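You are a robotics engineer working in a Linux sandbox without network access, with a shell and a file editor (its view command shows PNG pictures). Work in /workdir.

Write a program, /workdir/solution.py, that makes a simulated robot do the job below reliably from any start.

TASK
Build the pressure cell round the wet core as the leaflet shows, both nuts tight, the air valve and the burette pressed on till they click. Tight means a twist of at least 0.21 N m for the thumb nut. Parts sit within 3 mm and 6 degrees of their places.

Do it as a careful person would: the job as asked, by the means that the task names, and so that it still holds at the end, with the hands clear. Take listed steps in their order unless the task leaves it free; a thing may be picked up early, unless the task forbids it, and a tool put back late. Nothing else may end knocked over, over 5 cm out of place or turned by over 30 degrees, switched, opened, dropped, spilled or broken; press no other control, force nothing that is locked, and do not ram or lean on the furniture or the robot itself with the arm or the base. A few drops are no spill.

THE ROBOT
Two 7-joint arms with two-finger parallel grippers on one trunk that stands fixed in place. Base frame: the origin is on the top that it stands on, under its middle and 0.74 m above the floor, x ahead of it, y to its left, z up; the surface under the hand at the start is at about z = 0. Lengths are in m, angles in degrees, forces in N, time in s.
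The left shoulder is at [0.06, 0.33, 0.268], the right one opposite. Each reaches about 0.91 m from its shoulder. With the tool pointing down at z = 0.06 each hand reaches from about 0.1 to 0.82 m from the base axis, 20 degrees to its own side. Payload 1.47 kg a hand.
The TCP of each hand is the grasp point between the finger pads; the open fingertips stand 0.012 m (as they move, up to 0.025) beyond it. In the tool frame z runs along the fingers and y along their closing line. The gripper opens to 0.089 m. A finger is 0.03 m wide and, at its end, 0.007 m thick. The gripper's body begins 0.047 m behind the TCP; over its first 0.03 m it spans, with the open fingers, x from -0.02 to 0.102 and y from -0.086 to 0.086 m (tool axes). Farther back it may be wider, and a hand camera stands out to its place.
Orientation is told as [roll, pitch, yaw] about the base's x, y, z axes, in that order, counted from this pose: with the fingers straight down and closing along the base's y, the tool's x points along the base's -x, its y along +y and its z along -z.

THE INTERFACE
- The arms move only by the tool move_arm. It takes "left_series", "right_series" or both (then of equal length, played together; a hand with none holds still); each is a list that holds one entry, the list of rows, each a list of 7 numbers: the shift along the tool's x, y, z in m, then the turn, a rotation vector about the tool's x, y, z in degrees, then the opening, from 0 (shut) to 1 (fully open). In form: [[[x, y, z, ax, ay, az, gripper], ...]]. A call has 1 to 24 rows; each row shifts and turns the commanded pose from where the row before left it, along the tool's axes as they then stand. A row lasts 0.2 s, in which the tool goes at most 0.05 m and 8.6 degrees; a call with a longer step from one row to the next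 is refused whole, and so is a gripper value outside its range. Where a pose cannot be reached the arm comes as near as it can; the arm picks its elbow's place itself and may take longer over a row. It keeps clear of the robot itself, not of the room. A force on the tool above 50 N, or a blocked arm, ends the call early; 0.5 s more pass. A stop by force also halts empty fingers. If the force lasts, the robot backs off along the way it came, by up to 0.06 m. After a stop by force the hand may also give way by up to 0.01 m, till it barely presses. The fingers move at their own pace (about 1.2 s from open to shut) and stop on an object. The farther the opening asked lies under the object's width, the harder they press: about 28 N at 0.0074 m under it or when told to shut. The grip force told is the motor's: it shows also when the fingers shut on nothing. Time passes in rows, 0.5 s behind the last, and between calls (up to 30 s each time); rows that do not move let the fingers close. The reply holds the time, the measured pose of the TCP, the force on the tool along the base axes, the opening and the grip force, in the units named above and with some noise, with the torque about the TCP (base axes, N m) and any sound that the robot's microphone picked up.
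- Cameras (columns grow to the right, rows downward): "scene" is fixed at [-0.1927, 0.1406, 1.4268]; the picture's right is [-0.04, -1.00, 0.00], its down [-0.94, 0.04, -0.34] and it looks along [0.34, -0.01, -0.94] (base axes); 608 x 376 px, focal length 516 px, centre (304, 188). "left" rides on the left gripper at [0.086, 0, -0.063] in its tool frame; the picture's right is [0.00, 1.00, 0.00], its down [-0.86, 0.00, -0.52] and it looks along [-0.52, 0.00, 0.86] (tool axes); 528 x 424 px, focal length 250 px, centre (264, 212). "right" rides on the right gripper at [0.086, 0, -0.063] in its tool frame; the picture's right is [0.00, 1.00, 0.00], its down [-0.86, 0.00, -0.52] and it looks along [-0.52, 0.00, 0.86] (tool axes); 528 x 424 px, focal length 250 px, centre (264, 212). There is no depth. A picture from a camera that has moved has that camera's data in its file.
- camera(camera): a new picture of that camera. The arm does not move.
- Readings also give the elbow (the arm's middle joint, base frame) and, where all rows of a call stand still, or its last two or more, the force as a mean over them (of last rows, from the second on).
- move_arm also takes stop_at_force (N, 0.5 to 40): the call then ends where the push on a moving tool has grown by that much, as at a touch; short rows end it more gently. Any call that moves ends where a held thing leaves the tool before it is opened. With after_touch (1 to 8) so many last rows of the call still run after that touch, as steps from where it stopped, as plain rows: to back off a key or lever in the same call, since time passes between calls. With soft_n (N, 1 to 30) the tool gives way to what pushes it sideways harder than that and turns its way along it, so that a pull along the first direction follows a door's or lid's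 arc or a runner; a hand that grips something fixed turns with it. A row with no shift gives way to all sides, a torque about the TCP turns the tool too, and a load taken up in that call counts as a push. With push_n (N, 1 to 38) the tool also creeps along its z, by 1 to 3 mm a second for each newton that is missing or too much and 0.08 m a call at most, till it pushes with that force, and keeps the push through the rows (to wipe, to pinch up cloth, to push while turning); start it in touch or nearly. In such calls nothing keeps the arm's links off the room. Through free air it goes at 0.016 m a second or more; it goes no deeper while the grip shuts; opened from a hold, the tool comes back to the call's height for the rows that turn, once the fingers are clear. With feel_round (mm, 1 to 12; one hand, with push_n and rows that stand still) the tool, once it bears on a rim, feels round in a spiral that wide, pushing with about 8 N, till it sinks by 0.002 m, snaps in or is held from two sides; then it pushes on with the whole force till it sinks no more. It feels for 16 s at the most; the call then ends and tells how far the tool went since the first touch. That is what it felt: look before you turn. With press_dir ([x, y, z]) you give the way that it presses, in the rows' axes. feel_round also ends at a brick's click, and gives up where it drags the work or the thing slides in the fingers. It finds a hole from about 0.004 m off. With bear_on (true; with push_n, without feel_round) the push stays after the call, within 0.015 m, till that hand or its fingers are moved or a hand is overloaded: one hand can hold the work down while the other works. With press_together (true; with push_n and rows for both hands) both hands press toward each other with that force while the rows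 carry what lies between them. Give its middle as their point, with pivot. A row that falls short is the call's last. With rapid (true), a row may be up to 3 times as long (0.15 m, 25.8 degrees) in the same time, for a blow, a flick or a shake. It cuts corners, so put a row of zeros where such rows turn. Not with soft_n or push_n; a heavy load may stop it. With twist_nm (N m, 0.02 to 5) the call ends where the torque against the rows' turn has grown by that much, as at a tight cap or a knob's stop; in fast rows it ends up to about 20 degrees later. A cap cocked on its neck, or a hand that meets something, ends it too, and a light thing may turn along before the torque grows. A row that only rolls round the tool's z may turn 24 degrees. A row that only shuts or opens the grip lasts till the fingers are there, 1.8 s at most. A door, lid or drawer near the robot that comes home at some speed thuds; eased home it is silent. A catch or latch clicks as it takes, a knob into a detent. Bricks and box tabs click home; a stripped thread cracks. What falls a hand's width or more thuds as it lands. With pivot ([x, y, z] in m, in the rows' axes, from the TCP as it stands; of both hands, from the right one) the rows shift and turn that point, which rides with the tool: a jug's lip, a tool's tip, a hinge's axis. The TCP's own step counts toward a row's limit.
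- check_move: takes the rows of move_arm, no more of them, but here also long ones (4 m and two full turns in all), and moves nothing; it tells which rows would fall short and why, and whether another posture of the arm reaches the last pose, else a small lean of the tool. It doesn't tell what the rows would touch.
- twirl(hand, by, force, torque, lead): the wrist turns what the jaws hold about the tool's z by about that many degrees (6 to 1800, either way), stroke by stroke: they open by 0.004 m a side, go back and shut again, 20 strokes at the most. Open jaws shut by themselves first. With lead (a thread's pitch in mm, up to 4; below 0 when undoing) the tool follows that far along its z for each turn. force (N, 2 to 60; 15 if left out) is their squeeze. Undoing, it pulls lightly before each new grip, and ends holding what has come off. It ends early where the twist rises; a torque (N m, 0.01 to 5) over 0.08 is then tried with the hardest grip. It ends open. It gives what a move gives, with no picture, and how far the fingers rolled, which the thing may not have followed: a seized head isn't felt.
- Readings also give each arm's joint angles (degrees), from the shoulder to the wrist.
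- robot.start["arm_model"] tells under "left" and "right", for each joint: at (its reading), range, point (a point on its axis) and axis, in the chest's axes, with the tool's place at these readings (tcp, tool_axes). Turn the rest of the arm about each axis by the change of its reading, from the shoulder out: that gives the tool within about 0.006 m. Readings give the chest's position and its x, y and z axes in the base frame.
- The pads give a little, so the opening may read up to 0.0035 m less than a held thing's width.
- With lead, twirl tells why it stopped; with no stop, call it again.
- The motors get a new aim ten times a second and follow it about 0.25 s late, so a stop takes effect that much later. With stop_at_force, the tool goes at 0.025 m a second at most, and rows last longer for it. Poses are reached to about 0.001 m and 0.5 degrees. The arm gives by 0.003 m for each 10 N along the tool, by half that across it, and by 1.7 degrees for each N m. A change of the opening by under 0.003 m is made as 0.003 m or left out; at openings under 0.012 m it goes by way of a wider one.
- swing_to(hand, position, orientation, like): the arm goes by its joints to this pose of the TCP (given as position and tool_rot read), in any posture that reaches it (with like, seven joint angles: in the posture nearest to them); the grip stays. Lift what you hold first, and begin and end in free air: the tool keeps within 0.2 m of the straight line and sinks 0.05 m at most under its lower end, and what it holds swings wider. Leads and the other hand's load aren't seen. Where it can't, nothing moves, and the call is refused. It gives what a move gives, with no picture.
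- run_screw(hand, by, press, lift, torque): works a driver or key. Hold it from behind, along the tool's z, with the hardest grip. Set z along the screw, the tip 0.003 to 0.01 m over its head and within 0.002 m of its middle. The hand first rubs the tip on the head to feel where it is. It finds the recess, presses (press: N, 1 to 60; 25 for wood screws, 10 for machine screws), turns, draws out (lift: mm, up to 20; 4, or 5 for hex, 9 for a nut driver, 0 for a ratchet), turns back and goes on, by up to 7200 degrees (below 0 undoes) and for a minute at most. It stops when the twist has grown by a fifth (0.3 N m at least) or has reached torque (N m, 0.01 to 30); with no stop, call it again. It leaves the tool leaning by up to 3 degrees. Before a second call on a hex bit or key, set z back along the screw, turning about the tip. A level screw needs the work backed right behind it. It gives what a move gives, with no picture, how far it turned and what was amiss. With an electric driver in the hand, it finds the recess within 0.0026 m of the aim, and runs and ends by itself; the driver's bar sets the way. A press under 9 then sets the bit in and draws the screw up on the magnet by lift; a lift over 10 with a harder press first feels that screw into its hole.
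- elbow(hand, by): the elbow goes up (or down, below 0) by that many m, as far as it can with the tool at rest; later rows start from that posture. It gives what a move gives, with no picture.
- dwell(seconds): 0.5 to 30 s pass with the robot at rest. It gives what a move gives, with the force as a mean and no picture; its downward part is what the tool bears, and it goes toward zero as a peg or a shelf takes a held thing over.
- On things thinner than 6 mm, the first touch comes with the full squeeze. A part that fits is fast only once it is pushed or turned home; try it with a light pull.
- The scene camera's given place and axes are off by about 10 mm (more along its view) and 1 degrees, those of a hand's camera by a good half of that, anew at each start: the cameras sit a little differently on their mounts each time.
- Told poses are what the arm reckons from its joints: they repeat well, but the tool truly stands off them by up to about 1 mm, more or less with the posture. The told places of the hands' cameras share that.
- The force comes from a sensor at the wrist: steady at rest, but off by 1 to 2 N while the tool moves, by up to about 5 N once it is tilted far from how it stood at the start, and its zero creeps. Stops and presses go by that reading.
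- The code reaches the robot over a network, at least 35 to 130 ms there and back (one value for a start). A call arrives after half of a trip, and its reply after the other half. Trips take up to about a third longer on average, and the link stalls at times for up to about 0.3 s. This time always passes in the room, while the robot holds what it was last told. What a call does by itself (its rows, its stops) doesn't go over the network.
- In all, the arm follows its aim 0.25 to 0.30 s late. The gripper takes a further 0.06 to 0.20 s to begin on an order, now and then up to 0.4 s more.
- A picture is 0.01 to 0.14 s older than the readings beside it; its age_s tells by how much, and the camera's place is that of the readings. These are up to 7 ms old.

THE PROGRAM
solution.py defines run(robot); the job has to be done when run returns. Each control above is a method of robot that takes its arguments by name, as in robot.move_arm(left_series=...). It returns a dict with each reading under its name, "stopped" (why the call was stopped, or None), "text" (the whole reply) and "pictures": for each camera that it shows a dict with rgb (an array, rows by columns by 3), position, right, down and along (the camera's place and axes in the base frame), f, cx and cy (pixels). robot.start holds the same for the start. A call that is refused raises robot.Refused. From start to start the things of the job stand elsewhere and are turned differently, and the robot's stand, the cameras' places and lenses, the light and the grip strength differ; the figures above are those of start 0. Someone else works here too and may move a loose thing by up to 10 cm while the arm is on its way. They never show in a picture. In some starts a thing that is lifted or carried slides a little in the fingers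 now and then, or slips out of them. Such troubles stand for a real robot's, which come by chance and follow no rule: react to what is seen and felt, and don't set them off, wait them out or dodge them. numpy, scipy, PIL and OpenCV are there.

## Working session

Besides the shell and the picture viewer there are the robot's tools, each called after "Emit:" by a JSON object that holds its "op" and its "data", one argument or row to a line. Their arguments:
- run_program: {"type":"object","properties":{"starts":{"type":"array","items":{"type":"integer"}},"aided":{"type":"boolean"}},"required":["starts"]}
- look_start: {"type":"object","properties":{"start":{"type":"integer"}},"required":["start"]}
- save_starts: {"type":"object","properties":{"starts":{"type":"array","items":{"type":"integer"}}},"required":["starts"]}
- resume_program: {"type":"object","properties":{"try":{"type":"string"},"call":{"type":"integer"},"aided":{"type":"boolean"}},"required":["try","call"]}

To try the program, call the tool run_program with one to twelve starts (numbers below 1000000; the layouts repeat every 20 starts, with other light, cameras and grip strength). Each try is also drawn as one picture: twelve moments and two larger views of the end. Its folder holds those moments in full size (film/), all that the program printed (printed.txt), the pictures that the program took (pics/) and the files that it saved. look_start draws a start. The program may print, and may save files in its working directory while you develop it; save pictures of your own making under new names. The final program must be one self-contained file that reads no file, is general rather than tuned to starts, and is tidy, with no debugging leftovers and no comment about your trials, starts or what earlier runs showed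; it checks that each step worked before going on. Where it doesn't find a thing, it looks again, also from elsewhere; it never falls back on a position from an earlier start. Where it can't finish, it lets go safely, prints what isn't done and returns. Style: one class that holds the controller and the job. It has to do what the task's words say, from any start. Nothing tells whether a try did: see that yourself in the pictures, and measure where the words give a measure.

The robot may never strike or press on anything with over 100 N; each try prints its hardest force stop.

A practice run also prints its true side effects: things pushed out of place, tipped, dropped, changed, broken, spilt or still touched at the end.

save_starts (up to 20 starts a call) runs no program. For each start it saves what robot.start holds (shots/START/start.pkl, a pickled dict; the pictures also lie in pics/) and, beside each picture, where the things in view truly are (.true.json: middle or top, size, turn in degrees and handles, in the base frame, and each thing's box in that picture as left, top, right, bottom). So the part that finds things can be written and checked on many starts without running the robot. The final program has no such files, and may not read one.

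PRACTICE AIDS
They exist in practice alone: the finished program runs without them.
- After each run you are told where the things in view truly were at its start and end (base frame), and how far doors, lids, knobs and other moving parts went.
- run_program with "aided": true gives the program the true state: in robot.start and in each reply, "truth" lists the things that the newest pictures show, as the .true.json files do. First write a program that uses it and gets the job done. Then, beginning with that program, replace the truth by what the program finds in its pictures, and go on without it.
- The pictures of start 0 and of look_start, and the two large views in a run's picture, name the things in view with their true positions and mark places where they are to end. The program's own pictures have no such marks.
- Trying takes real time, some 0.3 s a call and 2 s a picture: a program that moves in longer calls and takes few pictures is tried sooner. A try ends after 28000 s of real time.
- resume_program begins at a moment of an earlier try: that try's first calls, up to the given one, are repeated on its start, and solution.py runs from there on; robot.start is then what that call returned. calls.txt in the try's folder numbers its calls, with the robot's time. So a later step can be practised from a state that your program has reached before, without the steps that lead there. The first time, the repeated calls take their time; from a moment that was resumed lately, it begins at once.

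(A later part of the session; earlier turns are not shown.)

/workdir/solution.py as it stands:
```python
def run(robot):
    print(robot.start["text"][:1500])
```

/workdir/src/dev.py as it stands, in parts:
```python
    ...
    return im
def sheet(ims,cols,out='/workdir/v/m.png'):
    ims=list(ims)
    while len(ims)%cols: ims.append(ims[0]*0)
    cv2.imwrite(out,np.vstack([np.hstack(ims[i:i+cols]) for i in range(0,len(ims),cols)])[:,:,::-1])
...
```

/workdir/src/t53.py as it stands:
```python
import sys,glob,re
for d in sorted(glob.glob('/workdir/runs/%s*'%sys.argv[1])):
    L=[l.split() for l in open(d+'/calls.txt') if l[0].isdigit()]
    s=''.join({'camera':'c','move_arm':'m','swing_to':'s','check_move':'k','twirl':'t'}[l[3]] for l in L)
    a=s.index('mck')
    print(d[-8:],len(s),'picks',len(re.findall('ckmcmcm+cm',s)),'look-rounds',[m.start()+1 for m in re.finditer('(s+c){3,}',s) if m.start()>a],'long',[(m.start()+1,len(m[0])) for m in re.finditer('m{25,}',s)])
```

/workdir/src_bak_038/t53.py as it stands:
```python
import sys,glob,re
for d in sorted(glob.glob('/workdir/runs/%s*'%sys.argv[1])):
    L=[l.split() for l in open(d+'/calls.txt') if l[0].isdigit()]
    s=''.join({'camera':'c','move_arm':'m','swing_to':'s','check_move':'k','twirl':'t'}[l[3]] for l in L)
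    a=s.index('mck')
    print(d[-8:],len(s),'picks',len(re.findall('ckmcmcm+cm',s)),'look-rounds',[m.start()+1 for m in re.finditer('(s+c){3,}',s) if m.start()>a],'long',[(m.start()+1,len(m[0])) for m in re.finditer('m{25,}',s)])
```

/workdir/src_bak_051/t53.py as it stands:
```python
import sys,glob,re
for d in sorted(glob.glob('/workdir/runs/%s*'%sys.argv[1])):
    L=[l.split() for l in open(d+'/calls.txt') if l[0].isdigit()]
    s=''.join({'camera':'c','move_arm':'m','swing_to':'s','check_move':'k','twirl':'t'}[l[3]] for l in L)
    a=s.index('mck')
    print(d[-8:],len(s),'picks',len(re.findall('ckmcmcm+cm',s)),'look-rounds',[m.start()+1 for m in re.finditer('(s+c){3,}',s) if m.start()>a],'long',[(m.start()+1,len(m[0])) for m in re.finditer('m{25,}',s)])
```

Emit:
{"op": "resume_program", "data": {
  "try": "051_start271",
  "call": 445
}}

```text
start 271: the program ran to its end; ended at 931 s after 0 calls; force stops 0; side effects: pc valve is still touched; picture: runs/052_start271/film.png
truly, at the start (base frame, m): porous disc middle [0.514, 0.337, 0.006], turned 112.0 degrees; seal sleeve middle [0.39, 0.35, 0.008], turned 40.0 degrees; wet core middle [0.651, 0.344, 0.025], turned 43.0 degrees; seal collar middle [0.486, 0.098, 0.007], turned -70.0 degrees; cell head middle [0.36, -0.024, 0.018], turned -28.0 degrees; spacer middle [0.251, 0.236, 0.005], turned -173.0 degrees; spacer middle [0.239, -0.063, 0.005], turned -33.0 degrees; air valve middle [0.299, -0.12, 0.011], turned 145.0 degrees; burette middle [0.202, -0.014, 0.064], turned 133.0 degrees; thumb nut middle [0.269, 0.11, 0.008], turned -65.0 degrees; thumb nut middle [0.108, 0.114, 0.008], turned 19.0 degrees; leaflet middle [0.645, -0.014, 0.133], turned -140.0 degrees
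truly, at the end (base frame, m): porous disc middle [0.414, 0.181, 0.035], turned 21.0 degrees; seal sleeve middle [0.414, 0.181, 0.042], turned 39.0 degrees; wet core middle [0.414, 0.18, 0.066], turned 73.0 degrees; seal collar middle [0.415, 0.18, 0.089], turned -74.0 degrees; cell head middle [0.414, 0.179, 0.113], turned 45.0 degrees; spacer middle [0.381, 0.148, 0.112], turned -68.0 degrees; spacer middle [0.448, 0.214, 0.112], turned 22.0 degrees; air valve middle [0.416, 0.18, 0.158], turned -25.0 degrees; burette middle [0.202, -0.014, 0.064], turned 133.0 degrees; thumb nut middle [0.447, 0.214, 0.125], turned -12.0 degrees; thumb nut middle [0.38, 0.147, 0.125], turned 123.0 degrees; leaflet middle [0.645, -0.014, 0.133], turned -140.0 degrees
clock: 930.9
left_position: [0.1737, 0.3303, 0.503]
left_tool_rot: [0.0, 0.0, -143.8]
left_wrist_force: [0.2, 0.7, 0.0]
left_moment: [-0.08, 0.01, -0.02]
left_gripper_width: 0.0368
left_finger_force: 0.0
left_joint angles: [-0.8, -52.0, 0.2, 107.0, 0.2, 125.0, 35.6]
left_elbow: [-0.1392, 0.3269, 0.4901]
right_position: [0.4137, 0.1795, 0.1678]
right_tool_rot: [-0.2, 0.1, -164.4]
right_wrist_force: [0.6, 0.8, -0.5]
right_moment: [-0.14, 0.11, -0.02]
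right_gripper_width: 0.022
right_finger_force: 27.7
right_joint angles: [52.8, 32.1, 3.2, 82.9, -1.8, 64.9, 40.7]
right_elbow: [0.179, -0.1691, 0.4879]
right joints allow a turn about the tool's z of: [150.0, -240.0]
chest position: [-0.0001, 0.0001, 0.2681]
chest axes: [[1.0, 0.0, 0.0], [0.0, 1.0, 0.0], [0.0, 0.0, 1.0]]
```

Emit:
{"op": "resume_program", "data": {
  "try": "051_start271",
  "call": 452
}}

```text
start 271: the program ran to its end; ended at 947 s after 0 calls; force stops 1, the hardest at 53 N; side effects: pc head is still touched; pc valve is still touched; picture: runs/053_start271/film.png
truly, at the start (base frame, m): porous disc middle [0.514, 0.337, 0.006], turned 112.0 degrees; seal sleeve middle [0.39, 0.35, 0.008], turned 40.0 degrees; wet core middle [0.651, 0.344, 0.025], turned 43.0 degrees; seal collar middle [0.486, 0.098, 0.007], turned -70.0 degrees; cell head middle [0.36, -0.024, 0.018], turned -28.0 degrees; spacer middle [0.251, 0.236, 0.005], turned -173.0 degrees; spacer middle [0.239, -0.063, 0.005], turned -33.0 degrees; air valve middle [0.299, -0.12, 0.011], turned 145.0 degrees; burette middle [0.202, -0.014, 0.064], turned 133.0 degrees; thumb nut middle [0.269, 0.11, 0.008], turned -65.0 degrees; thumb nut middle [0.108, 0.114, 0.008], turned 19.0 degrees; leaflet middle [0.645, -0.014, 0.133], turned -140.0 degrees
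truly, at the end (base frame, m): seal sleeve middle [0.414, 0.181, 0.042], turned 39.0 degrees; wet core middle [0.414, 0.18, 0.065], turned 73.0 degrees; seal collar middle [0.415, 0.18, 0.089], turned -74.0 degrees; cell head middle [0.414, 0.18, 0.113], turned 45.0 degrees; spacer middle [0.381, 0.148, 0.112], turned -68.0 degrees; spacer middle [0.448, 0.214, 0.112], turned 22.0 degrees; air valve middle [0.414, 0.179, 0.144], turned -16.0 degrees; burette middle [0.202, -0.014, 0.064], turned 133.0 degrees; thumb nut middle [0.447, 0.214, 0.125], turned -12.0 degrees; thumb nut middle [0.38, 0.147, 0.125], turned 123.0 degrees; leaflet middle [0.645, -0.014, 0.133], turned -140.0 degrees
clock: 947.5
left_position: [0.1737, 0.3303, 0.503]
left_tool_rot: [0.0, 0.0, -143.8]
left_wrist_force: [-0.2, 0.5, 0.1]
left_moment: [-0.06, -0.05, -0.02]
left_gripper_width: 0.0368
left_finger_force: 0.0
left_joint angles: [-0.8, -52.0, 0.2, 107.0, 0.2, 125.0, 35.6]
left_elbow: [-0.1392, 0.3269, 0.4901]
right_position: [0.4158, 0.1799, 0.1467]
right_tool_rot: [-0.3, 0.6, -164.9]
right_wrist_force: [1.3, -0.6, 1.0]
right_moment: [-0.13, 0.11, -0.04]
right_gripper_width: 0.0216
right_finger_force: 27.7
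right_joint angles: [52.5, 33.2, 3.5, 84.7, -2.3, 61.5, 41.4]
right_elbow: [0.182, -0.1661, 0.4849]
right joints allow a turn about the tool's z of: [150.0, -240.0]
chest position: [-0.0001, 0.0001, 0.2681]
chest axes: [[1.0, 0.0001, 0.0], [-0.0001, 1.0, 0.0], [0.0, 0.0, 1.0]]
stops so far: 1, the hardest at 53 N
stopped in row 6 (right hand): the force on the tool passed its limit at 53 N (the readings are from after the stop); the commanded pose is now the measured one
```

```bash
cd /workdir; cp src/old/solution_051.py solution.py; cat > src/t56.py <<'E'
import sys,glob,os,cv2,numpy as np
# usage: t56.py rundir call:count ...   -> sheet of the pictures taken around calls
d=sys.argv[1]
L=[l.split() for l in open(d+'/calls.txt') if l[0].isdigit()]
cams=[int(l[0]) for l in L if l[3]=='camera']
pics=[p for p in sorted(glob.glob(d+'/pics/*.png')) if not os.path.basename(p).startswith('000')]
assert len(pics)==len(cams),(len(pics),len(cams))
rows=[]
for a in sys.argv[2:]:
    c=int(a);i=np.searchsorted(cams,c)
    ims=[]
    for j in range(i-3,i+3):
        im=cv2.resize(cv2.imread(pics[j]),(264,212),interpolation=cv2.INTER_AREA)
        cv2.putText(im,str(cams[j]),(3,16),0,0.6,(0,255,255),2);ims.append(im)
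    rows.append(np.hstack(ims))
cv2.imwrite(os.environ.get('OUT','/workdir/v/m.png'),np.vstack(rows))
E
OUT=v/a.png python src/t56.py runs/051_start270 130 171 210 374; OUT=v/b.png python src/t56.py runs/051_start278 282 376 431 468;  OUT=v/c.png python src/t56.py runs/051_start269 102; python -c "
import cv2,numpy as np
cv2.imwrite('v/a.png',np.vstack([cv2.imread('v/c.png'),cv2.imread('v/a.png')]))"
```

```text
(no output)
```

View /workdir/v/a.png

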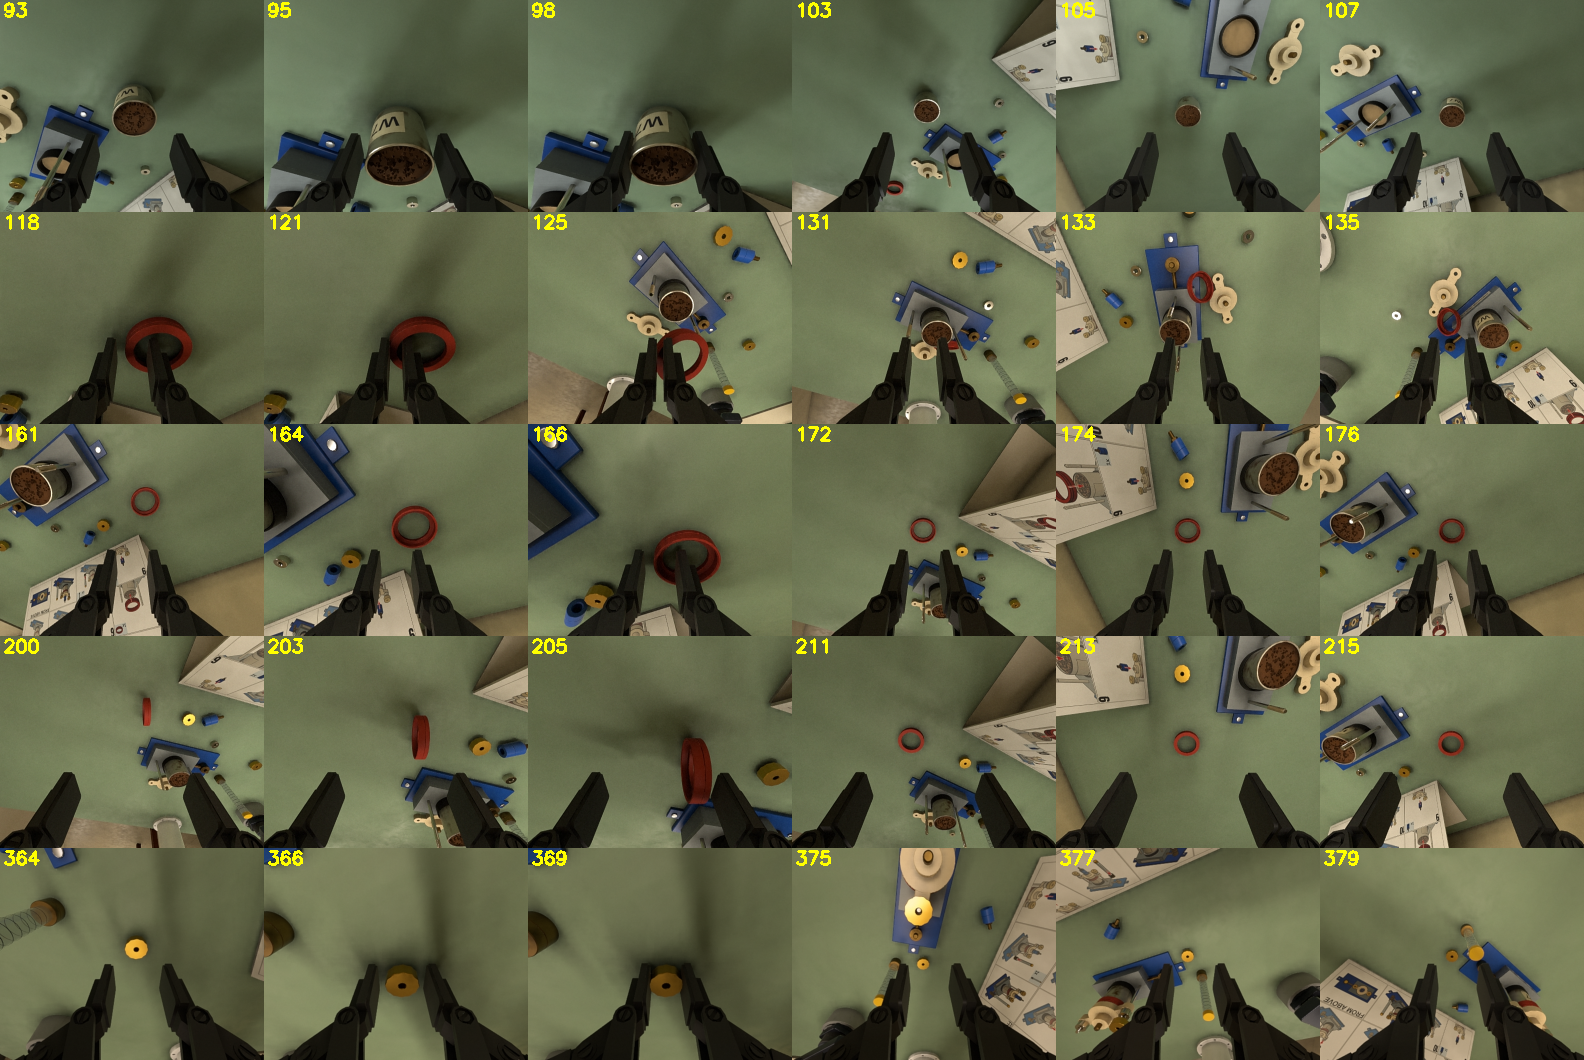

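View /workdir/v/b.png

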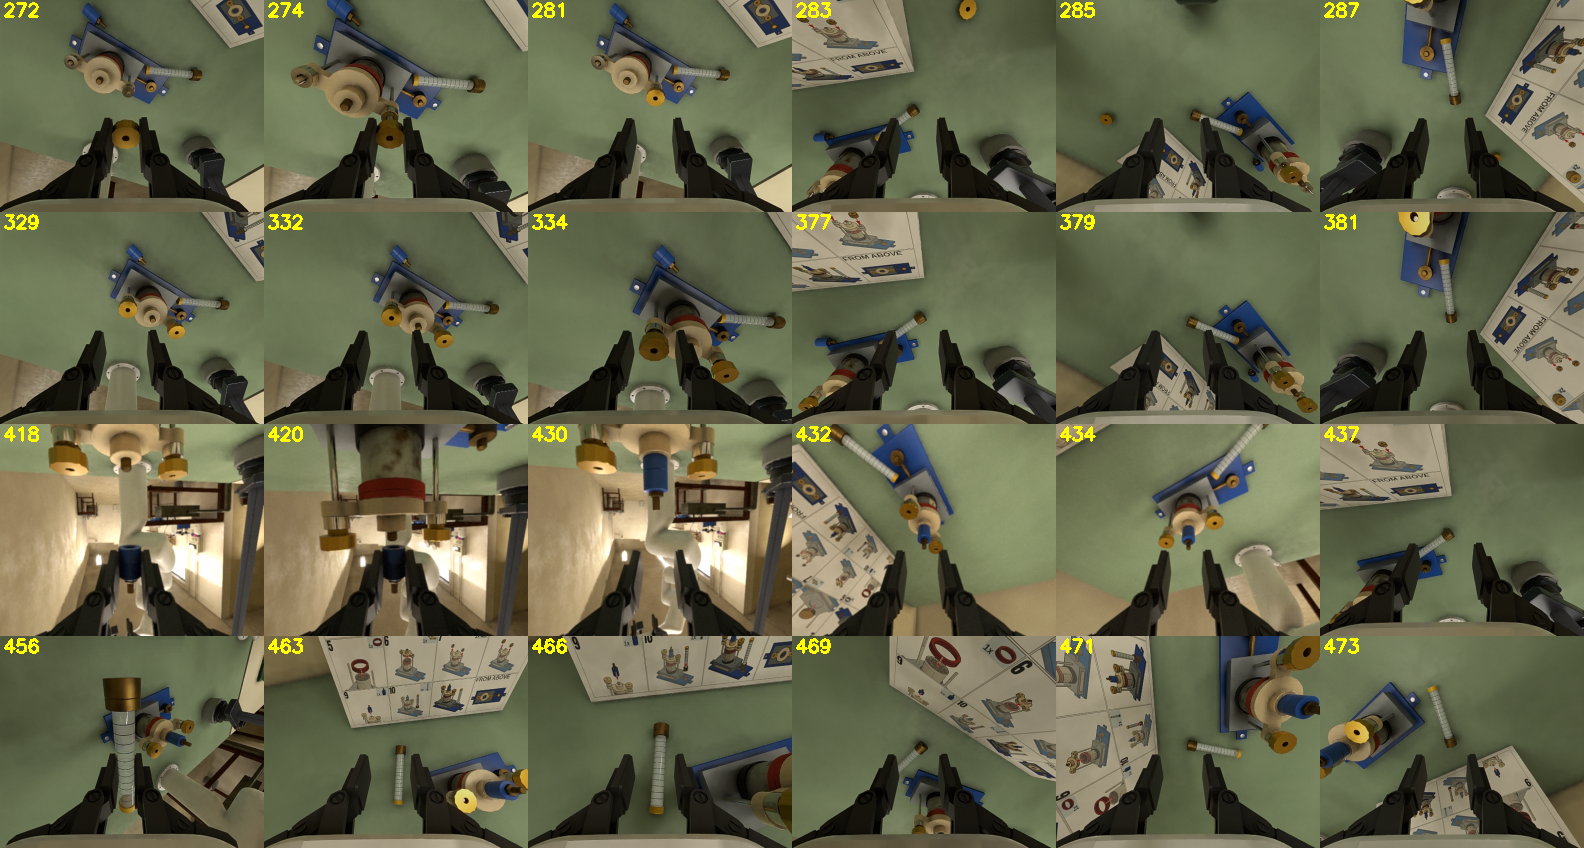

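Emit:
{"op": "run_program", "data": {
  "starts": [280,281,282,283,284,285,286,287,296,300,316,320]
}}

```text
start 280: the program ran to its end; ended at 945 s after 687 calls; force stops 0; side effects: none; picture: runs/054_start280/film.png
truly, at the start (base frame, m): porous disc middle [0.224, 0.134, 0.006], turned 146.0 degrees; seal sleeve middle [0.362, 0.457, 0.008], turned -158.0 degrees; wet core middle [0.564, 0.235, 0.025], turned -22.0 degrees; seal collar middle [0.727, 0.204, 0.007], turned 145.0 degrees; cell head middle [0.469, 0.087, 0.018], turned 92.0 degrees; spacer middle [0.159, -0.078, 0.005], turned 176.0 degrees; spacer middle [0.109, 0.219, 0.005], turned -148.0 degrees; air valve middle [0.285, 0.247, 0.011], turned -129.0 degrees; burette middle [0.319, -0.134, 0.064], turned 134.0 degrees; thumb nut middle [0.202, 0.023, 0.008], turned -122.0 degrees; thumb nut middle [0.243, -0.042, 0.008], turned -68.0 degrees; leaflet middle [0.532, -0.123, 0.133], turned -130.0 degrees
truly, at the end (base frame, m): seal sleeve middle [0.414, 0.181, 0.042], turned 79.0 degrees; wet core middle [0.414, 0.181, 0.066], turned -38.0 degrees; seal collar middle [0.414, 0.182, 0.089], turned 71.0 degrees; cell head middle [0.413, 0.181, 0.114], turned 45.0 degrees; spacer middle [0.447, 0.214, 0.113], turned -158.0 degrees; spacer middle [0.381, 0.147, 0.113], turned 175.0 degrees; air valve middle [0.285, 0.247, 0.011], turned -129.0 degrees; burette middle [0.319, -0.134, 0.064], turned 134.0 degrees; thumb nut middle [0.202, 0.023, 0.008], turned -122.0 degrees; thumb nut middle [0.416, -0.095, 0.013], turned -95.0 degrees
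Stopped: the thumb nut could not be brought into its place. Not done: fit the thumb nut, fit the thumb nut, tighten the thumb nuts, fit the air valve, fit the burette.

start 281: the program ran to its end; ended at 864 s after 397 calls; force stops 0; side effects: none; picture: runs/054_start281/film.png
truly, at the start (base frame, m): porous disc middle [0.638, 0.321, 0.006], turned 166.0 degrees; seal sleeve middle [0.442, 0.382, 0.008], turned -126.0 degrees; wet core middle [0.57, 0.414, 0.025], turned -99.0 degrees; seal collar middle [0.571, 0.229, 0.007], turned 140.0 degrees; cell head middle [0.342, 0.268, 0.018], turned 167.0 degrees; spacer middle [0.158, -0.012, 0.005], turned -25.0 degrees; spacer middle [0.193, 0.108, 0.005], turned -26.0 degrees; air valve middle [0.418, 0.074, 0.011], turned 4.0 degrees; burette middle [0.222, 0.062, 0.064], turned 100.0 degrees; thumb nut middle [0.371, 0.034, 0.008], turned 84.0 degrees; thumb nut middle [0.132, 0.149, 0.008], turned -1.0 degrees; leaflet middle [0.626, -0.027, 0.133], turned -131.0 degrees
truly, at the end (base frame, m): seal sleeve middle [0.414, 0.18, 0.042], turned -168.0 degrees; wet core middle [0.414, 0.18, 0.066], turned -144.0 degrees; seal collar middle [0.414, 0.18, 0.089], turned 111.0 degrees; cell head middle [0.414, 0.18, 0.113], turned 45.0 degrees; spacer middle [0.38, 0.146, 0.112], turned 109.0 degrees; air valve middle [0.414, 0.18, 0.144], turned 46.0 degrees; burette middle [0.339, 0.106, 0.092], turned 114.0 degrees; thumb nut middle [0.447, 0.214, 0.125], turned -148.0 degrees; thumb nut middle [0.38, 0.147, 0.125], turned 114.0 degrees

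start 282: the program ran to its end; ended at 820 s after 385 calls; force stops 0; side effects: none; picture: runs/054_start282/film.png
truly, at the start (base frame, m): porous disc middle [0.301, 0.246, 0.006], turned 24.0 degrees; seal sleeve middle [0.597, 0.45, 0.008], turned 9.0 degrees; wet core middle [0.471, 0.091, 0.025], turned -107.0 degrees; seal collar middle [0.758, 0.221, 0.007], turned -161.0 degrees; cell head middle [0.403, 0.43, 0.018], turned -47.0 degrees; spacer middle [0.345, 0.013, 0.005], turned -178.0 degrees; spacer middle [0.117, 0.187, 0.005], turned 153.0 degrees; air valve middle [0.578, 0.203, 0.011], turned 104.0 degrees; burette middle [0.186, -0.015, 0.064], turned 168.0 degrees; thumb nut middle [0.395, 0.323, 0.008], turned 140.0 degrees; thumb nut middle [0.262, 0.095, 0.008], turned 126.0 degrees; leaflet middle [0.557, -0.091, 0.133], turned -139.0 degrees
truly, at the end (base frame, m): seal sleeve middle [0.413, 0.181, 0.042], turned -53.0 degrees; wet core middle [0.414, 0.181, 0.066], turned -77.0 degrees; seal collar middle [0.414, 0.181, 0.089], turned 110.0 degrees; cell head middle [0.414, 0.18, 0.114], turned -135.0 degrees; spacer middle [0.381, 0.146, 0.113], turned 166.0 degrees; spacer middle [0.447, 0.213, 0.113], turned -72.0 degrees; air valve middle [0.414, 0.18, 0.145], turned -45.0 degrees; burette middle [0.339, 0.106, 0.092], turned -148.0 degrees; thumb nut middle [0.38, 0.147, 0.126], turned 81.0 degrees; thumb nut middle [0.447, 0.214, 0.126], turned 130.0 degrees

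start 283: the program ran to its end; ended at 1073 s after 528 calls; force stops 0; side effects: none; picture: runs/054_start283/film.png
truly, at the start (base frame, m): porous disc middle [0.521, 0.175, 0.006], turned -171.0 degrees; seal sleeve middle [0.64, 0.466, 0.008], turned -92.0 degrees; wet core middle [0.666, 0.29, 0.025], turned -166.0 degrees; seal collar middle [0.369, 0.422, 0.007], turned -128.0 degrees; cell head middle [0.257, 0.238, 0.018], turned -136.0 degrees; spacer middle [0.468, 0.101, 0.005], turned -148.0 degrees; spacer middle [0.262, -0.127, 0.005], turned -174.0 degrees; air valve middle [0.297, -0.069, 0.011], turned -25.0 degrees; burette middle [0.26, 0.052, 0.064], turned 150.0 degrees; thumb nut middle [0.129, 0.023, 0.008], turned -175.0 degrees; thumb nut middle [0.372, 0.01, 0.008], turned 176.0 degrees; leaflet middle [0.574, -0.074, 0.133], turned -139.0 degrees
truly, at the end (base frame, m): seal sleeve middle [0.414, 0.181, 0.042], turned -154.0 degrees; wet core middle [0.415, 0.181, 0.066], turned 111.0 degrees; seal collar middle [0.415, 0.181, 0.089], turned -176.0 degrees; cell head middle [0.414, 0.18, 0.113], turned -135.0 degrees; spacer middle [0.381, 0.146, 0.112], turned -89.0 degrees; air valve middle [0.414, 0.18, 0.144], turned 150.0 degrees; burette middle [0.339, 0.106, 0.092], turned -150.0 degrees; thumb nut middle [0.447, 0.214, 0.125], turned -86.0 degrees; thumb nut middle [0.38, 0.147, 0.125], turned -38.0 degrees

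start 284: the program ran to its end; ended at 855 s after 378 calls; force stops 0; side effects: none; picture: runs/054_start284/film.png
truly, at the start (base frame, m): porous disc middle [0.516, 0.135, 0.006], turned 149.0 degrees; seal sleeve middle [0.693, 0.478, 0.008], turned -83.0 degrees; wet core middle [0.359, 0.475, 0.025], turned 47.0 degrees; seal collar middle [0.635, 0.281, 0.007], turned -16.0 degrees; cell head middle [0.491, 0.338, 0.018], turned 34.0 degrees; spacer middle [0.115, -0.021, 0.005], turned 53.0 degrees; spacer middle [0.215, -0.222, 0.005], turned 38.0 degrees; air valve middle [0.44, 0.049, 0.011], turned 108.0 degrees; burette middle [0.294, -0.023, 0.064], turned 109.0 degrees; thumb nut middle [0.384, -0.011, 0.008], turned -81.0 degrees; thumb nut middle [0.313, 0.188, 0.008], turned 31.0 degrees; leaflet middle [0.634, 0.01, 0.133], turned -134.0 degrees
truly, at the end (base frame, m): seal sleeve middle [0.414, 0.181, 0.042], turned -145.0 degrees; wet core middle [0.414, 0.18, 0.066], turned -43.0 degrees; seal collar middle [0.413, 0.18, 0.089], turned -2.0 degrees; cell head middle [0.414, 0.18, 0.113], turned 45.0 degrees; spacer middle [0.381, 0.147, 0.112], turned 112.0 degrees; air valve middle [0.414, 0.18, 0.144], turned -133.0 degrees; burette middle [0.339, 0.106, 0.092], turned 138.0 degrees; thumb nut middle [0.38, 0.147, 0.125], turned 37.0 degrees; thumb nut middle [0.447, 0.214, 0.125], turned 131.0 degrees

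start 285: the program ran to its end; ended at 852 s after 392 calls; force stops 0; side effects: none; picture: runs/054_start285/film.png
truly, at the start (base frame, m): porous disc middle [0.371, -0.009, 0.006], turned 172.0 degrees; seal sleeve middle [0.452, 0.37, 0.008], turned -153.0 degrees; wet core middle [0.491, 0.144, 0.025], turned -4.0 degrees; seal collar middle [0.555, 0.258, 0.007], turned 9.0 degrees; cell head middle [0.348, 0.304, 0.018], turned 148.0 degrees; spacer middle [0.158, -0.205, 0.005], turned -20.0 degrees; spacer middle [0.142, 0.062, 0.005], turned -15.0 degrees; air valve middle [0.116, 0.212, 0.011], turned -23.0 degrees; burette middle [0.127, -0.045, 0.064], turned 154.0 degrees; thumb nut middle [0.07, -0.108, 0.008], turned -174.0 degrees; thumb nut middle [0.053, -0.181, 0.008], turned 138.0 degrees; leaflet middle [0.625, -0.035, 0.133], turned -133.0 degrees
truly, at the end (base frame, m): seal sleeve middle [0.343, 0.109, 0.042], turned 162.0 degrees; wet core middle [0.343, 0.109, 0.066], turned 11.0 degrees; seal collar middle [0.343, 0.11, 0.089], turned -34.0 degrees; cell head middle [0.343, 0.109, 0.114], turned 45.0 degrees; spacer middle [0.309, 0.076, 0.113], turned -19.0 degrees; air valve middle [0.343, 0.109, 0.145], turned -60.0 degrees; burette middle [0.269, 0.035, 0.092], turned 169.0 degrees; thumb nut middle [0.31, 0.076, 0.126], turned -168.0 degrees; thumb nut middle [0.376, 0.143, 0.126], turned 162.0 degrees

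start 286: the program ran to its end; ended at 949 s after 459 calls; force stops 0; side effects: none; picture: runs/054_start286/film.png
truly, at the start (base frame, m): porous disc middle [0.53, 0.419, 0.006], turned -7.0 degrees; seal sleeve middle [0.499, 0.148, 0.008], turned 73.0 degrees; wet core middle [0.642, 0.223, 0.025], turned -131.0 degrees; seal collar middle [0.588, 0.35, 0.007], turned 43.0 degrees; cell head middle [0.262, 0.378, 0.018], turned 21.0 degrees; spacer middle [0.265, 0.25, 0.005], turned 152.0 degrees; spacer middle [0.207, 0.09, 0.005], turned 6.0 degrees; air valve middle [0.242, -0.024, 0.011], turned 152.0 degrees; burette middle [0.299, 0.001, 0.064], turned 113.0 degrees; thumb nut middle [0.439, 0.013, 0.008], turned -23.0 degrees; thumb nut middle [0.171, -0.123, 0.008], turned 159.0 degrees; leaflet middle [0.552, -0.079, 0.133], turned -139.0 degrees
truly, at the end (base frame, m): seal sleeve middle [0.414, 0.18, 0.042], turned -2.0 degrees; wet core middle [0.414, 0.179, 0.066], turned 154.0 degrees; seal collar middle [0.414, 0.18, 0.089], turned 12.0 degrees; cell head middle [0.415, 0.18, 0.113], turned 45.0 degrees; spacer middle [0.381, 0.147, 0.112], turned -149.0 degrees; spacer middle [0.448, 0.214, 0.112], turned 56.0 degrees; air valve middle [0.414, 0.18, 0.144], turned -30.0 degrees; burette middle [0.339, 0.106, 0.092], turned 144.0 degrees; thumb nut middle [0.447, 0.214, 0.125], turned 131.0 degrees; thumb nut middle [0.38, 0.147, 0.125], turned -93.0 degrees

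start 287: the program ran to its end; ended at 878 s after 417 calls; force stops 0; side effects: none; picture: runs/054_start287/film.png
truly, at the start (base frame, m): porous disc middle [0.353, 0.245, 0.006], turned -78.0 degrees; seal sleeve middle [0.673, 0.246, 0.008], turned 13.0 degrees; wet core middle [0.58, 0.566, 0.025], turned 79.0 degrees; seal collar middle [0.523, 0.132, 0.007], turned -9.0 degrees; cell head middle [0.476, 0.362, 0.018], turned -99.0 degrees; spacer middle [0.382, -0.068, 0.005], turned 154.0 degrees; spacer middle [0.108, 0.109, 0.005], turned -25.0 degrees; air valve middle [0.349, -0.018, 0.011], turned 36.0 degrees; burette middle [0.198, -0.001, 0.064], turned 127.0 degrees; thumb nut middle [0.275, 0.155, 0.008], turned 81.0 degrees; thumb nut middle [0.269, -0.183, 0.008], turned -17.0 degrees; leaflet middle [0.564, -0.085, 0.133], turned -133.0 degrees
truly, at the end (base frame, m): seal sleeve middle [0.415, 0.18, 0.042], turned -16.0 degrees; wet core middle [0.415, 0.18, 0.066], turned -10.0 degrees; seal collar middle [0.415, 0.18, 0.089], turned -29.0 degrees; cell head middle [0.413, 0.18, 0.114], turned -135.0 degrees; spacer middle [0.38, 0.147, 0.113], turned 169.0 degrees; air valve middle [0.413, 0.18, 0.144], turned -113.0 degrees; burette middle [0.339, 0.106, 0.092], turned 142.0 degrees; thumb nut middle [0.447, 0.214, 0.126], turned 137.0 degrees; thumb nut middle [0.38, 0.147, 0.126], turned -71.0 degrees

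start 296: the program ran to its end; ended at 993 s after 517 calls; force stops 0; side effects: none; picture: runs/054_start296/film.png
truly, at the start (base frame, m): seal sleeve middle [0.351, 0.389, 0.008], turned 86.0 degrees; wet core middle [0.315, 0.232, 0.025], turned 152.0 degrees; seal collar middle [0.112, 0.231, 0.007], turned 66.0 degrees; cell head middle [0.091, 0.087, 0.018], turned -82.0 degrees; spacer middle [0.02, 0.208, 0.005], turned -63.0 degrees; spacer middle [0.365, 0.086, 0.005], turned -95.0 degrees; air valve middle [0.277, 0.109, 0.011], turned 7.0 degrees; burette middle [0.234, -0.173, 0.064], turned 155.0 degrees; thumb nut middle [0.312, -0.002, 0.008], turned 169.0 degrees; thumb nut middle [0.091, -0.007, 0.008], turned 99.0 degrees; leaflet middle [0.521, 0.003, 0.133], turned -87.0 degrees
truly, at the end (base frame, m): seal sleeve middle [0.215, 0.12, 0.042], turned 26.0 degrees; wet core middle [0.216, 0.12, 0.066], turned 137.0 degrees; seal collar middle [0.216, 0.119, 0.089], turned 35.0 degrees; cell head middle [0.216, 0.12, 0.113], turned -90.0 degrees; spacer middle [0.216, 0.073, 0.112], turned -68.0 degrees; air valve middle [0.215, 0.12, 0.144], turned 25.0 degrees; burette middle [0.215, 0.015, 0.092], turned -130.0 degrees; thumb nut middle [0.215, 0.167, 0.125], turned -89.0 degrees; thumb nut middle [0.215, 0.073, 0.125], turned -154.0 degrees

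start 300: the program ran to its end; ended at 855 s after 402 calls; force stops 0; side effects: none; picture: runs/054_start300/film.png
truly, at the start (base frame, m): porous disc middle [0.224, 0.134, 0.006], turned 146.0 degrees; seal sleeve middle [0.362, 0.457, 0.008], turned -158.0 degrees; wet core middle [0.564, 0.235, 0.025], turned -22.0 degrees; seal collar middle [0.727, 0.204, 0.007], turned 145.0 degrees; cell head middle [0.469, 0.087, 0.018], turned 92.0 degrees; spacer middle [0.159, -0.078, 0.005], turned 176.0 degrees; spacer middle [0.109, 0.219, 0.005], turned -148.0 degrees; air valve middle [0.285, 0.247, 0.011], turned -129.0 degrees; burette middle [0.319, -0.134, 0.064], turned 134.0 degrees; thumb nut middle [0.202, 0.023, 0.008], turned -122.0 degrees; thumb nut middle [0.243, -0.042, 0.008], turned -68.0 degrees; leaflet middle [0.532, -0.123, 0.133], turned -130.0 degrees
truly, at the end (base frame, m): seal sleeve middle [0.414, 0.181, 0.042], turned 80.0 degrees; wet core middle [0.415, 0.18, 0.066], turned -8.0 degrees; seal collar middle [0.415, 0.181, 0.089], turned 72.0 degrees; cell head middle [0.414, 0.18, 0.113], turned 45.0 degrees; spacer middle [0.381, 0.147, 0.112], turned 174.0 degrees; air valve middle [0.414, 0.18, 0.144], turned -136.0 degrees; burette middle [0.339, 0.106, 0.092], turned 164.0 degrees; thumb nut middle [0.38, 0.147, 0.125], turned 32.0 degrees; thumb nut middle [0.447, 0.214, 0.125], turned 110.0 degrees

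start 316: the program ran to its end; ended at 951 s after 481 calls; force stops 4, the hardest at 50 N; side effects: none; picture: runs/054_start316/film.png
truly, at the start (base frame, m): porous disc middle [0.129, 0.516, 0.006], turned -167.0 degrees; seal sleeve middle [0.351, 0.389, 0.008], turned 86.0 degrees; wet core middle [0.315, 0.232, 0.025], turned 152.0 degrees; seal collar middle [0.112, 0.231, 0.007], turned 66.0 degrees; cell head middle [0.091, 0.087, 0.018], turned -82.0 degrees; spacer middle [0.02, 0.208, 0.005], turned -63.0 degrees; spacer middle [0.365, 0.086, 0.005], turned -95.0 degrees; air valve middle [0.277, 0.109, 0.011], turned 7.0 degrees; burette middle [0.234, -0.173, 0.064], turned 155.0 degrees; thumb nut middle [0.312, -0.002, 0.008], turned 169.0 degrees; thumb nut middle [0.091, -0.007, 0.008], turned 99.0 degrees; leaflet middle [0.521, 0.003, 0.133], turned -87.0 degrees
truly, at the end (base frame, m): seal sleeve middle [0.215, 0.12, 0.042], turned 32.0 degrees; wet core middle [0.215, 0.12, 0.066], turned 136.0 degrees; seal collar middle [0.215, 0.12, 0.089], turned 33.0 degrees; cell head middle [0.216, 0.121, 0.113], turned -90.0 degrees; spacer middle [0.216, 0.073, 0.112], turned -68.0 degrees; air valve middle [0.215, 0.12, 0.144], turned -95.0 degrees; burette middle [0.215, 0.015, 0.092], turned -104.0 degrees; thumb nut middle [0.215, 0.073, 0.125], turned -122.0 degrees; thumb nut middle [0.215, 0.167, 0.125], turned -107.0 degrees

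start 320: the program ran to its end; ended at 1211 s after 707 calls; force stops 0; side effects: none; picture: runs/054_start320/film.png
truly, at the start (base frame, m): porous disc middle [0.224, 0.134, 0.006], turned 146.0 degrees; seal sleeve middle [0.362, 0.457, 0.008], turned -158.0 degrees; wet core middle [0.564, 0.235, 0.025], turned -22.0 degrees; seal collar middle [0.727, 0.204, 0.007], turned 145.0 degrees; cell head middle [0.469, 0.087, 0.018], turned 92.0 degrees; spacer middle [0.159, -0.078, 0.005], turned 176.0 degrees; spacer middle [0.109, 0.219, 0.005], turned -148.0 degrees; air valve middle [0.285, 0.247, 0.011], turned -129.0 degrees; burette middle [0.319, -0.134, 0.064], turned 134.0 degrees; thumb nut middle [0.202, 0.023, 0.008], turned -122.0 degrees; thumb nut middle [0.243, -0.042, 0.008], turned -68.0 degrees; leaflet middle [0.532, -0.123, 0.133], turned -130.0 degrees
truly, at the end (base frame, m): seal sleeve middle [0.414, 0.18, 0.042], turned 79.0 degrees; wet core middle [0.414, 0.179, 0.066], turned -53.0 degrees; seal collar middle [0.414, 0.179, 0.089], turned 73.0 degrees; cell head middle [0.414, 0.18, 0.113], turned 45.0 degrees; spacer middle [0.381, 0.147, 0.112], turned -68.0 degrees; spacer middle [0.448, 0.214, 0.112], turned -175.0 degrees; air valve middle [0.414, 0.179, 0.144], turned -59.0 degrees; burette middle [0.339, 0.106, 0.092], turned 180.0 degrees; thumb nut middle [0.38, 0.147, 0.125], turned 59.0 degrees; thumb nut middle [0.447, 0.214, 0.125], turned 130.0 degrees
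```

```bash
cd /workdir; python src/t53.py 054 | cut -c1-260; cat > src/t57.py <<'E'
import sys,glob,os,cv2,numpy as np
# usage: t57.py rundir from to [step] -> sheet of pictures between calls
d=sys.argv[1];a,b=int(sys.argv[2]),int(sys.argv[3]);st=int(sys.argv[4]) if len(sys.argv)>4 else 1
L=[l.split() for l in open(d+'/calls.txt') if l[0].isdigit()]
cams=[int(l[0]) for l in L if l[3]=='camera']
pics=[p for p in sorted(glob.glob(d+'/pics/*.png')) if not os.path.basename(p).startswith('000')]
assert len(pics)==len(cams),(len(pics),len(cams))
ims=[]
for c,p in [(c,p) for c,p in zip(cams,pics) if a<=c<=b][::st]:
    im=cv2.resize(cv2.imread(p),(220,177),interpolation=cv2.INTER_AREA)
    cv2.putText(im,str(c)+p.split('_')[-1][0],(3,16),0,0.6,(0,255,255),2);ims.append(im)
while len(ims)%7: ims.append(0*ims[0])
cv2.imwrite(os.environ.get('OUT','/workdir/v/m.png'),np.vstack([np.hstack(ims[i:i+7]) for i in range(0,len(ims),7)]))
print(len(ims))
E
OUT=v/a.png python src/t57.py runs/051_start278 185 272;  awk '{printf "%s", ($1%50==0?" ["$1"]":"") substr($4,1,1) (substr($4,1,2)=="ch"?"k":"")} END{print ""}' runs/054_start280/calls.txt | sed 's/ck/k/g' | fold -w 200
```

```text
start280 687 picks 12 look-rounds [220, 279, 665] long [(244, 34), (341, 33), (375, 89), (465, 169)]
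start281 397 picks 11 look-rounds [] long [(200, 28)]
start282 385 picks 11 look-rounds [] long []
start283 528 picks 14 look-rounds [112, 132, 379] long [(277, 37), (315, 27)]
start284 378 picks 11 look-rounds [] long []
start285 391 picks 11 look-rounds [] long []
start286 459 picks 11 look-rounds [107] long [(130, 26), (178, 26)]
start287 417 picks 12 look-rounds [164] long []
start296 517 picks 14 look-rounds [] long [(79, 36), (116, 46)]
start300 400 picks 11 look-rounds [] long []
start316 479 picks 14 look-rounds [] long []
start320 707 picks 12 look-rounds [] long [(82, 35), (118, 91), (210, 172)]
28
sscscsscscsscscscscscscscsscscscscscscsmckmcmcmmc [50]mskcmcmmmmmmcssmckmcmcmmcmskcmcmmmmmmcsmckmcmcmmcm [100]skcmcmmmmmmcsmckmcmcmmcmskcmcmmmmmmcsmckmcmcmmcmsk [150]cmcmmmmmcsmckmcmcmmcmskcmcmmmmmcsm
ckmcmcmmcmskcmcm [200]mmmmmcsmckmcmcmmcmmmscscscssmckmcmcmmcmskcmcmmmmmm [250]mmmmmmmmmmmmmmmmmmmmmmmmmmmmcscscscscscscscscsmckm [300]cmmsmckmcmcmmcmskcmmmmsssmckmcmcmmcmskcmcmmmmmmmmm [350]mmmmmmmmmm
mmmmmmmmmmmmmmcmmmmmmmmmmmmmmmmmmmmmmmmm [400]mmmmmmmmmmmmmmmmmmmmmmmmmmmmmmmmmmmmmmmmmmmmmmmmmm [450]mmmmmmmmmmmmmmcmmmmmmmmmmmmmmmmmmmmmmmmmmmmmmmmmmm [500]mmmmmmmmmmmmmmmmmmmmmmmmmmmmmmmmmmmmmmmmmm
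mmmmmmmm [550]mmmmmmmmmmmmmmmmmmmmmmmmmmmmmmmmmmmmmmmmmmmmmmmmmm [600]mmmmmmmmmmmmmmmmmmmmmmmmmmmmmmmmmmskcmmmmsmckmcmcm [650]mcmskcmcmmmmmmcscscscscscscscscscscscs
```

View /workdir/v/a.png

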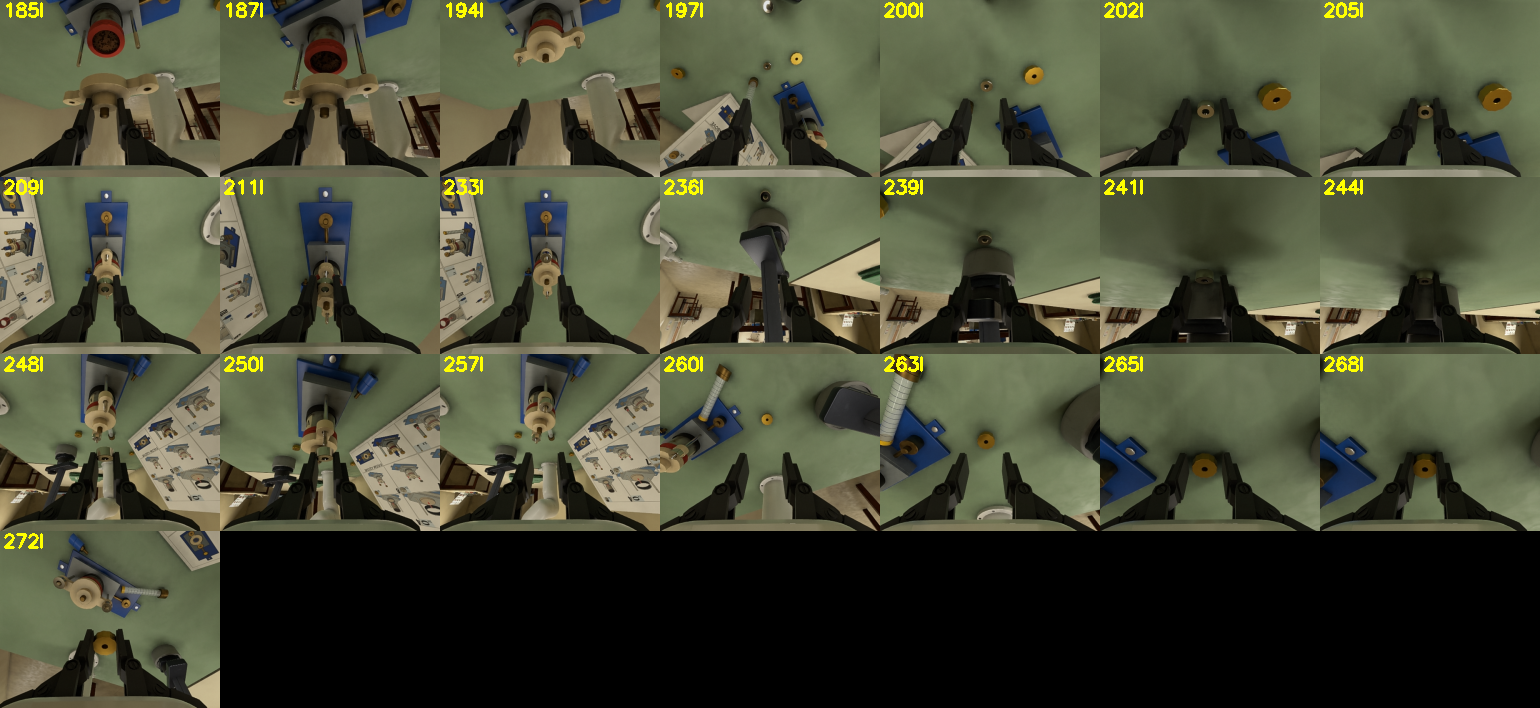

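```bash
cd /workdir; OUT=v/a.png python src/t57.py runs/054_start280 207 690; OUT=v/b.png python src/t57.py runs/054_start320 55 420; awk '{printf "%s", ($1%50==0?" ["$1"]":"") substr($4,1,1) (substr($4,1,2)=="ch"?"k":"")} END{print ""}' runs/054_start320/calls.txt | sed 's/ck/k/g' | fold -w 200
```

```text
56
21
sscscssscscsscscscscscscscsscscscscscscsmckmcmcmm [50]cmskcmcmmmmmmcssmckmcmcmmcmskcmcmmmmmmmmmmmmmmmmmm [100]mmmmmmmmmmmmmmmmmcmmmmmmmmmmmmmmmmmmmmmmmmmmmmmmmm [150]mmmmmmmmmmmmmmmmmmmmmmmmmmmmmmmmmm
mmmmmmmmmmmmmmmm [200]mmmmmmmmmcmmmmmmmmmmmmmmmmmmmmmmmmmmmmmmmmmmmmmmmm [250]mmmmmmmmmmmmmmmmmmmmmmmmmmmmmmmmmmmmmmmmmmmmmmmmmm [300]mmmmmmmmmmmmmmmmmmmmmmmmmmmmmmmmmmmmmmmmmmmmmmmmmm [350]mmmmmmmmmm
mmmmmmmmmmmmmmmmmmmmmmskcmmmmsmckmcmcmmc [400]mskcmcmmmmmmcsmckmcmcmmcmskcmcmmmmmmcsmckmcmcmmcms [450]kcmcmmmmcsmckmcmcmmcmskcmcmmmmmmmcsmckmcmcmmcmskcm [500]cmmmmmmmmmmmmmmmmcsmckmcmcmmcmskcmcmmmmmmc
smckmcmc [550]mmcmskcmcmmmmcsmckmcmcmmcmskcmcmmmmmmcsmckmcmcmttm [600]msmckmcmcmttmmsmmtmmsmmtmmsmmtmmsmmtmmsmmtmmsmmtmm [650]smckmcmcmmcmskcmcmmmmmmmmcscscsmckmcmcmmcmskcmcmmm [700]mmmmmmcs
```

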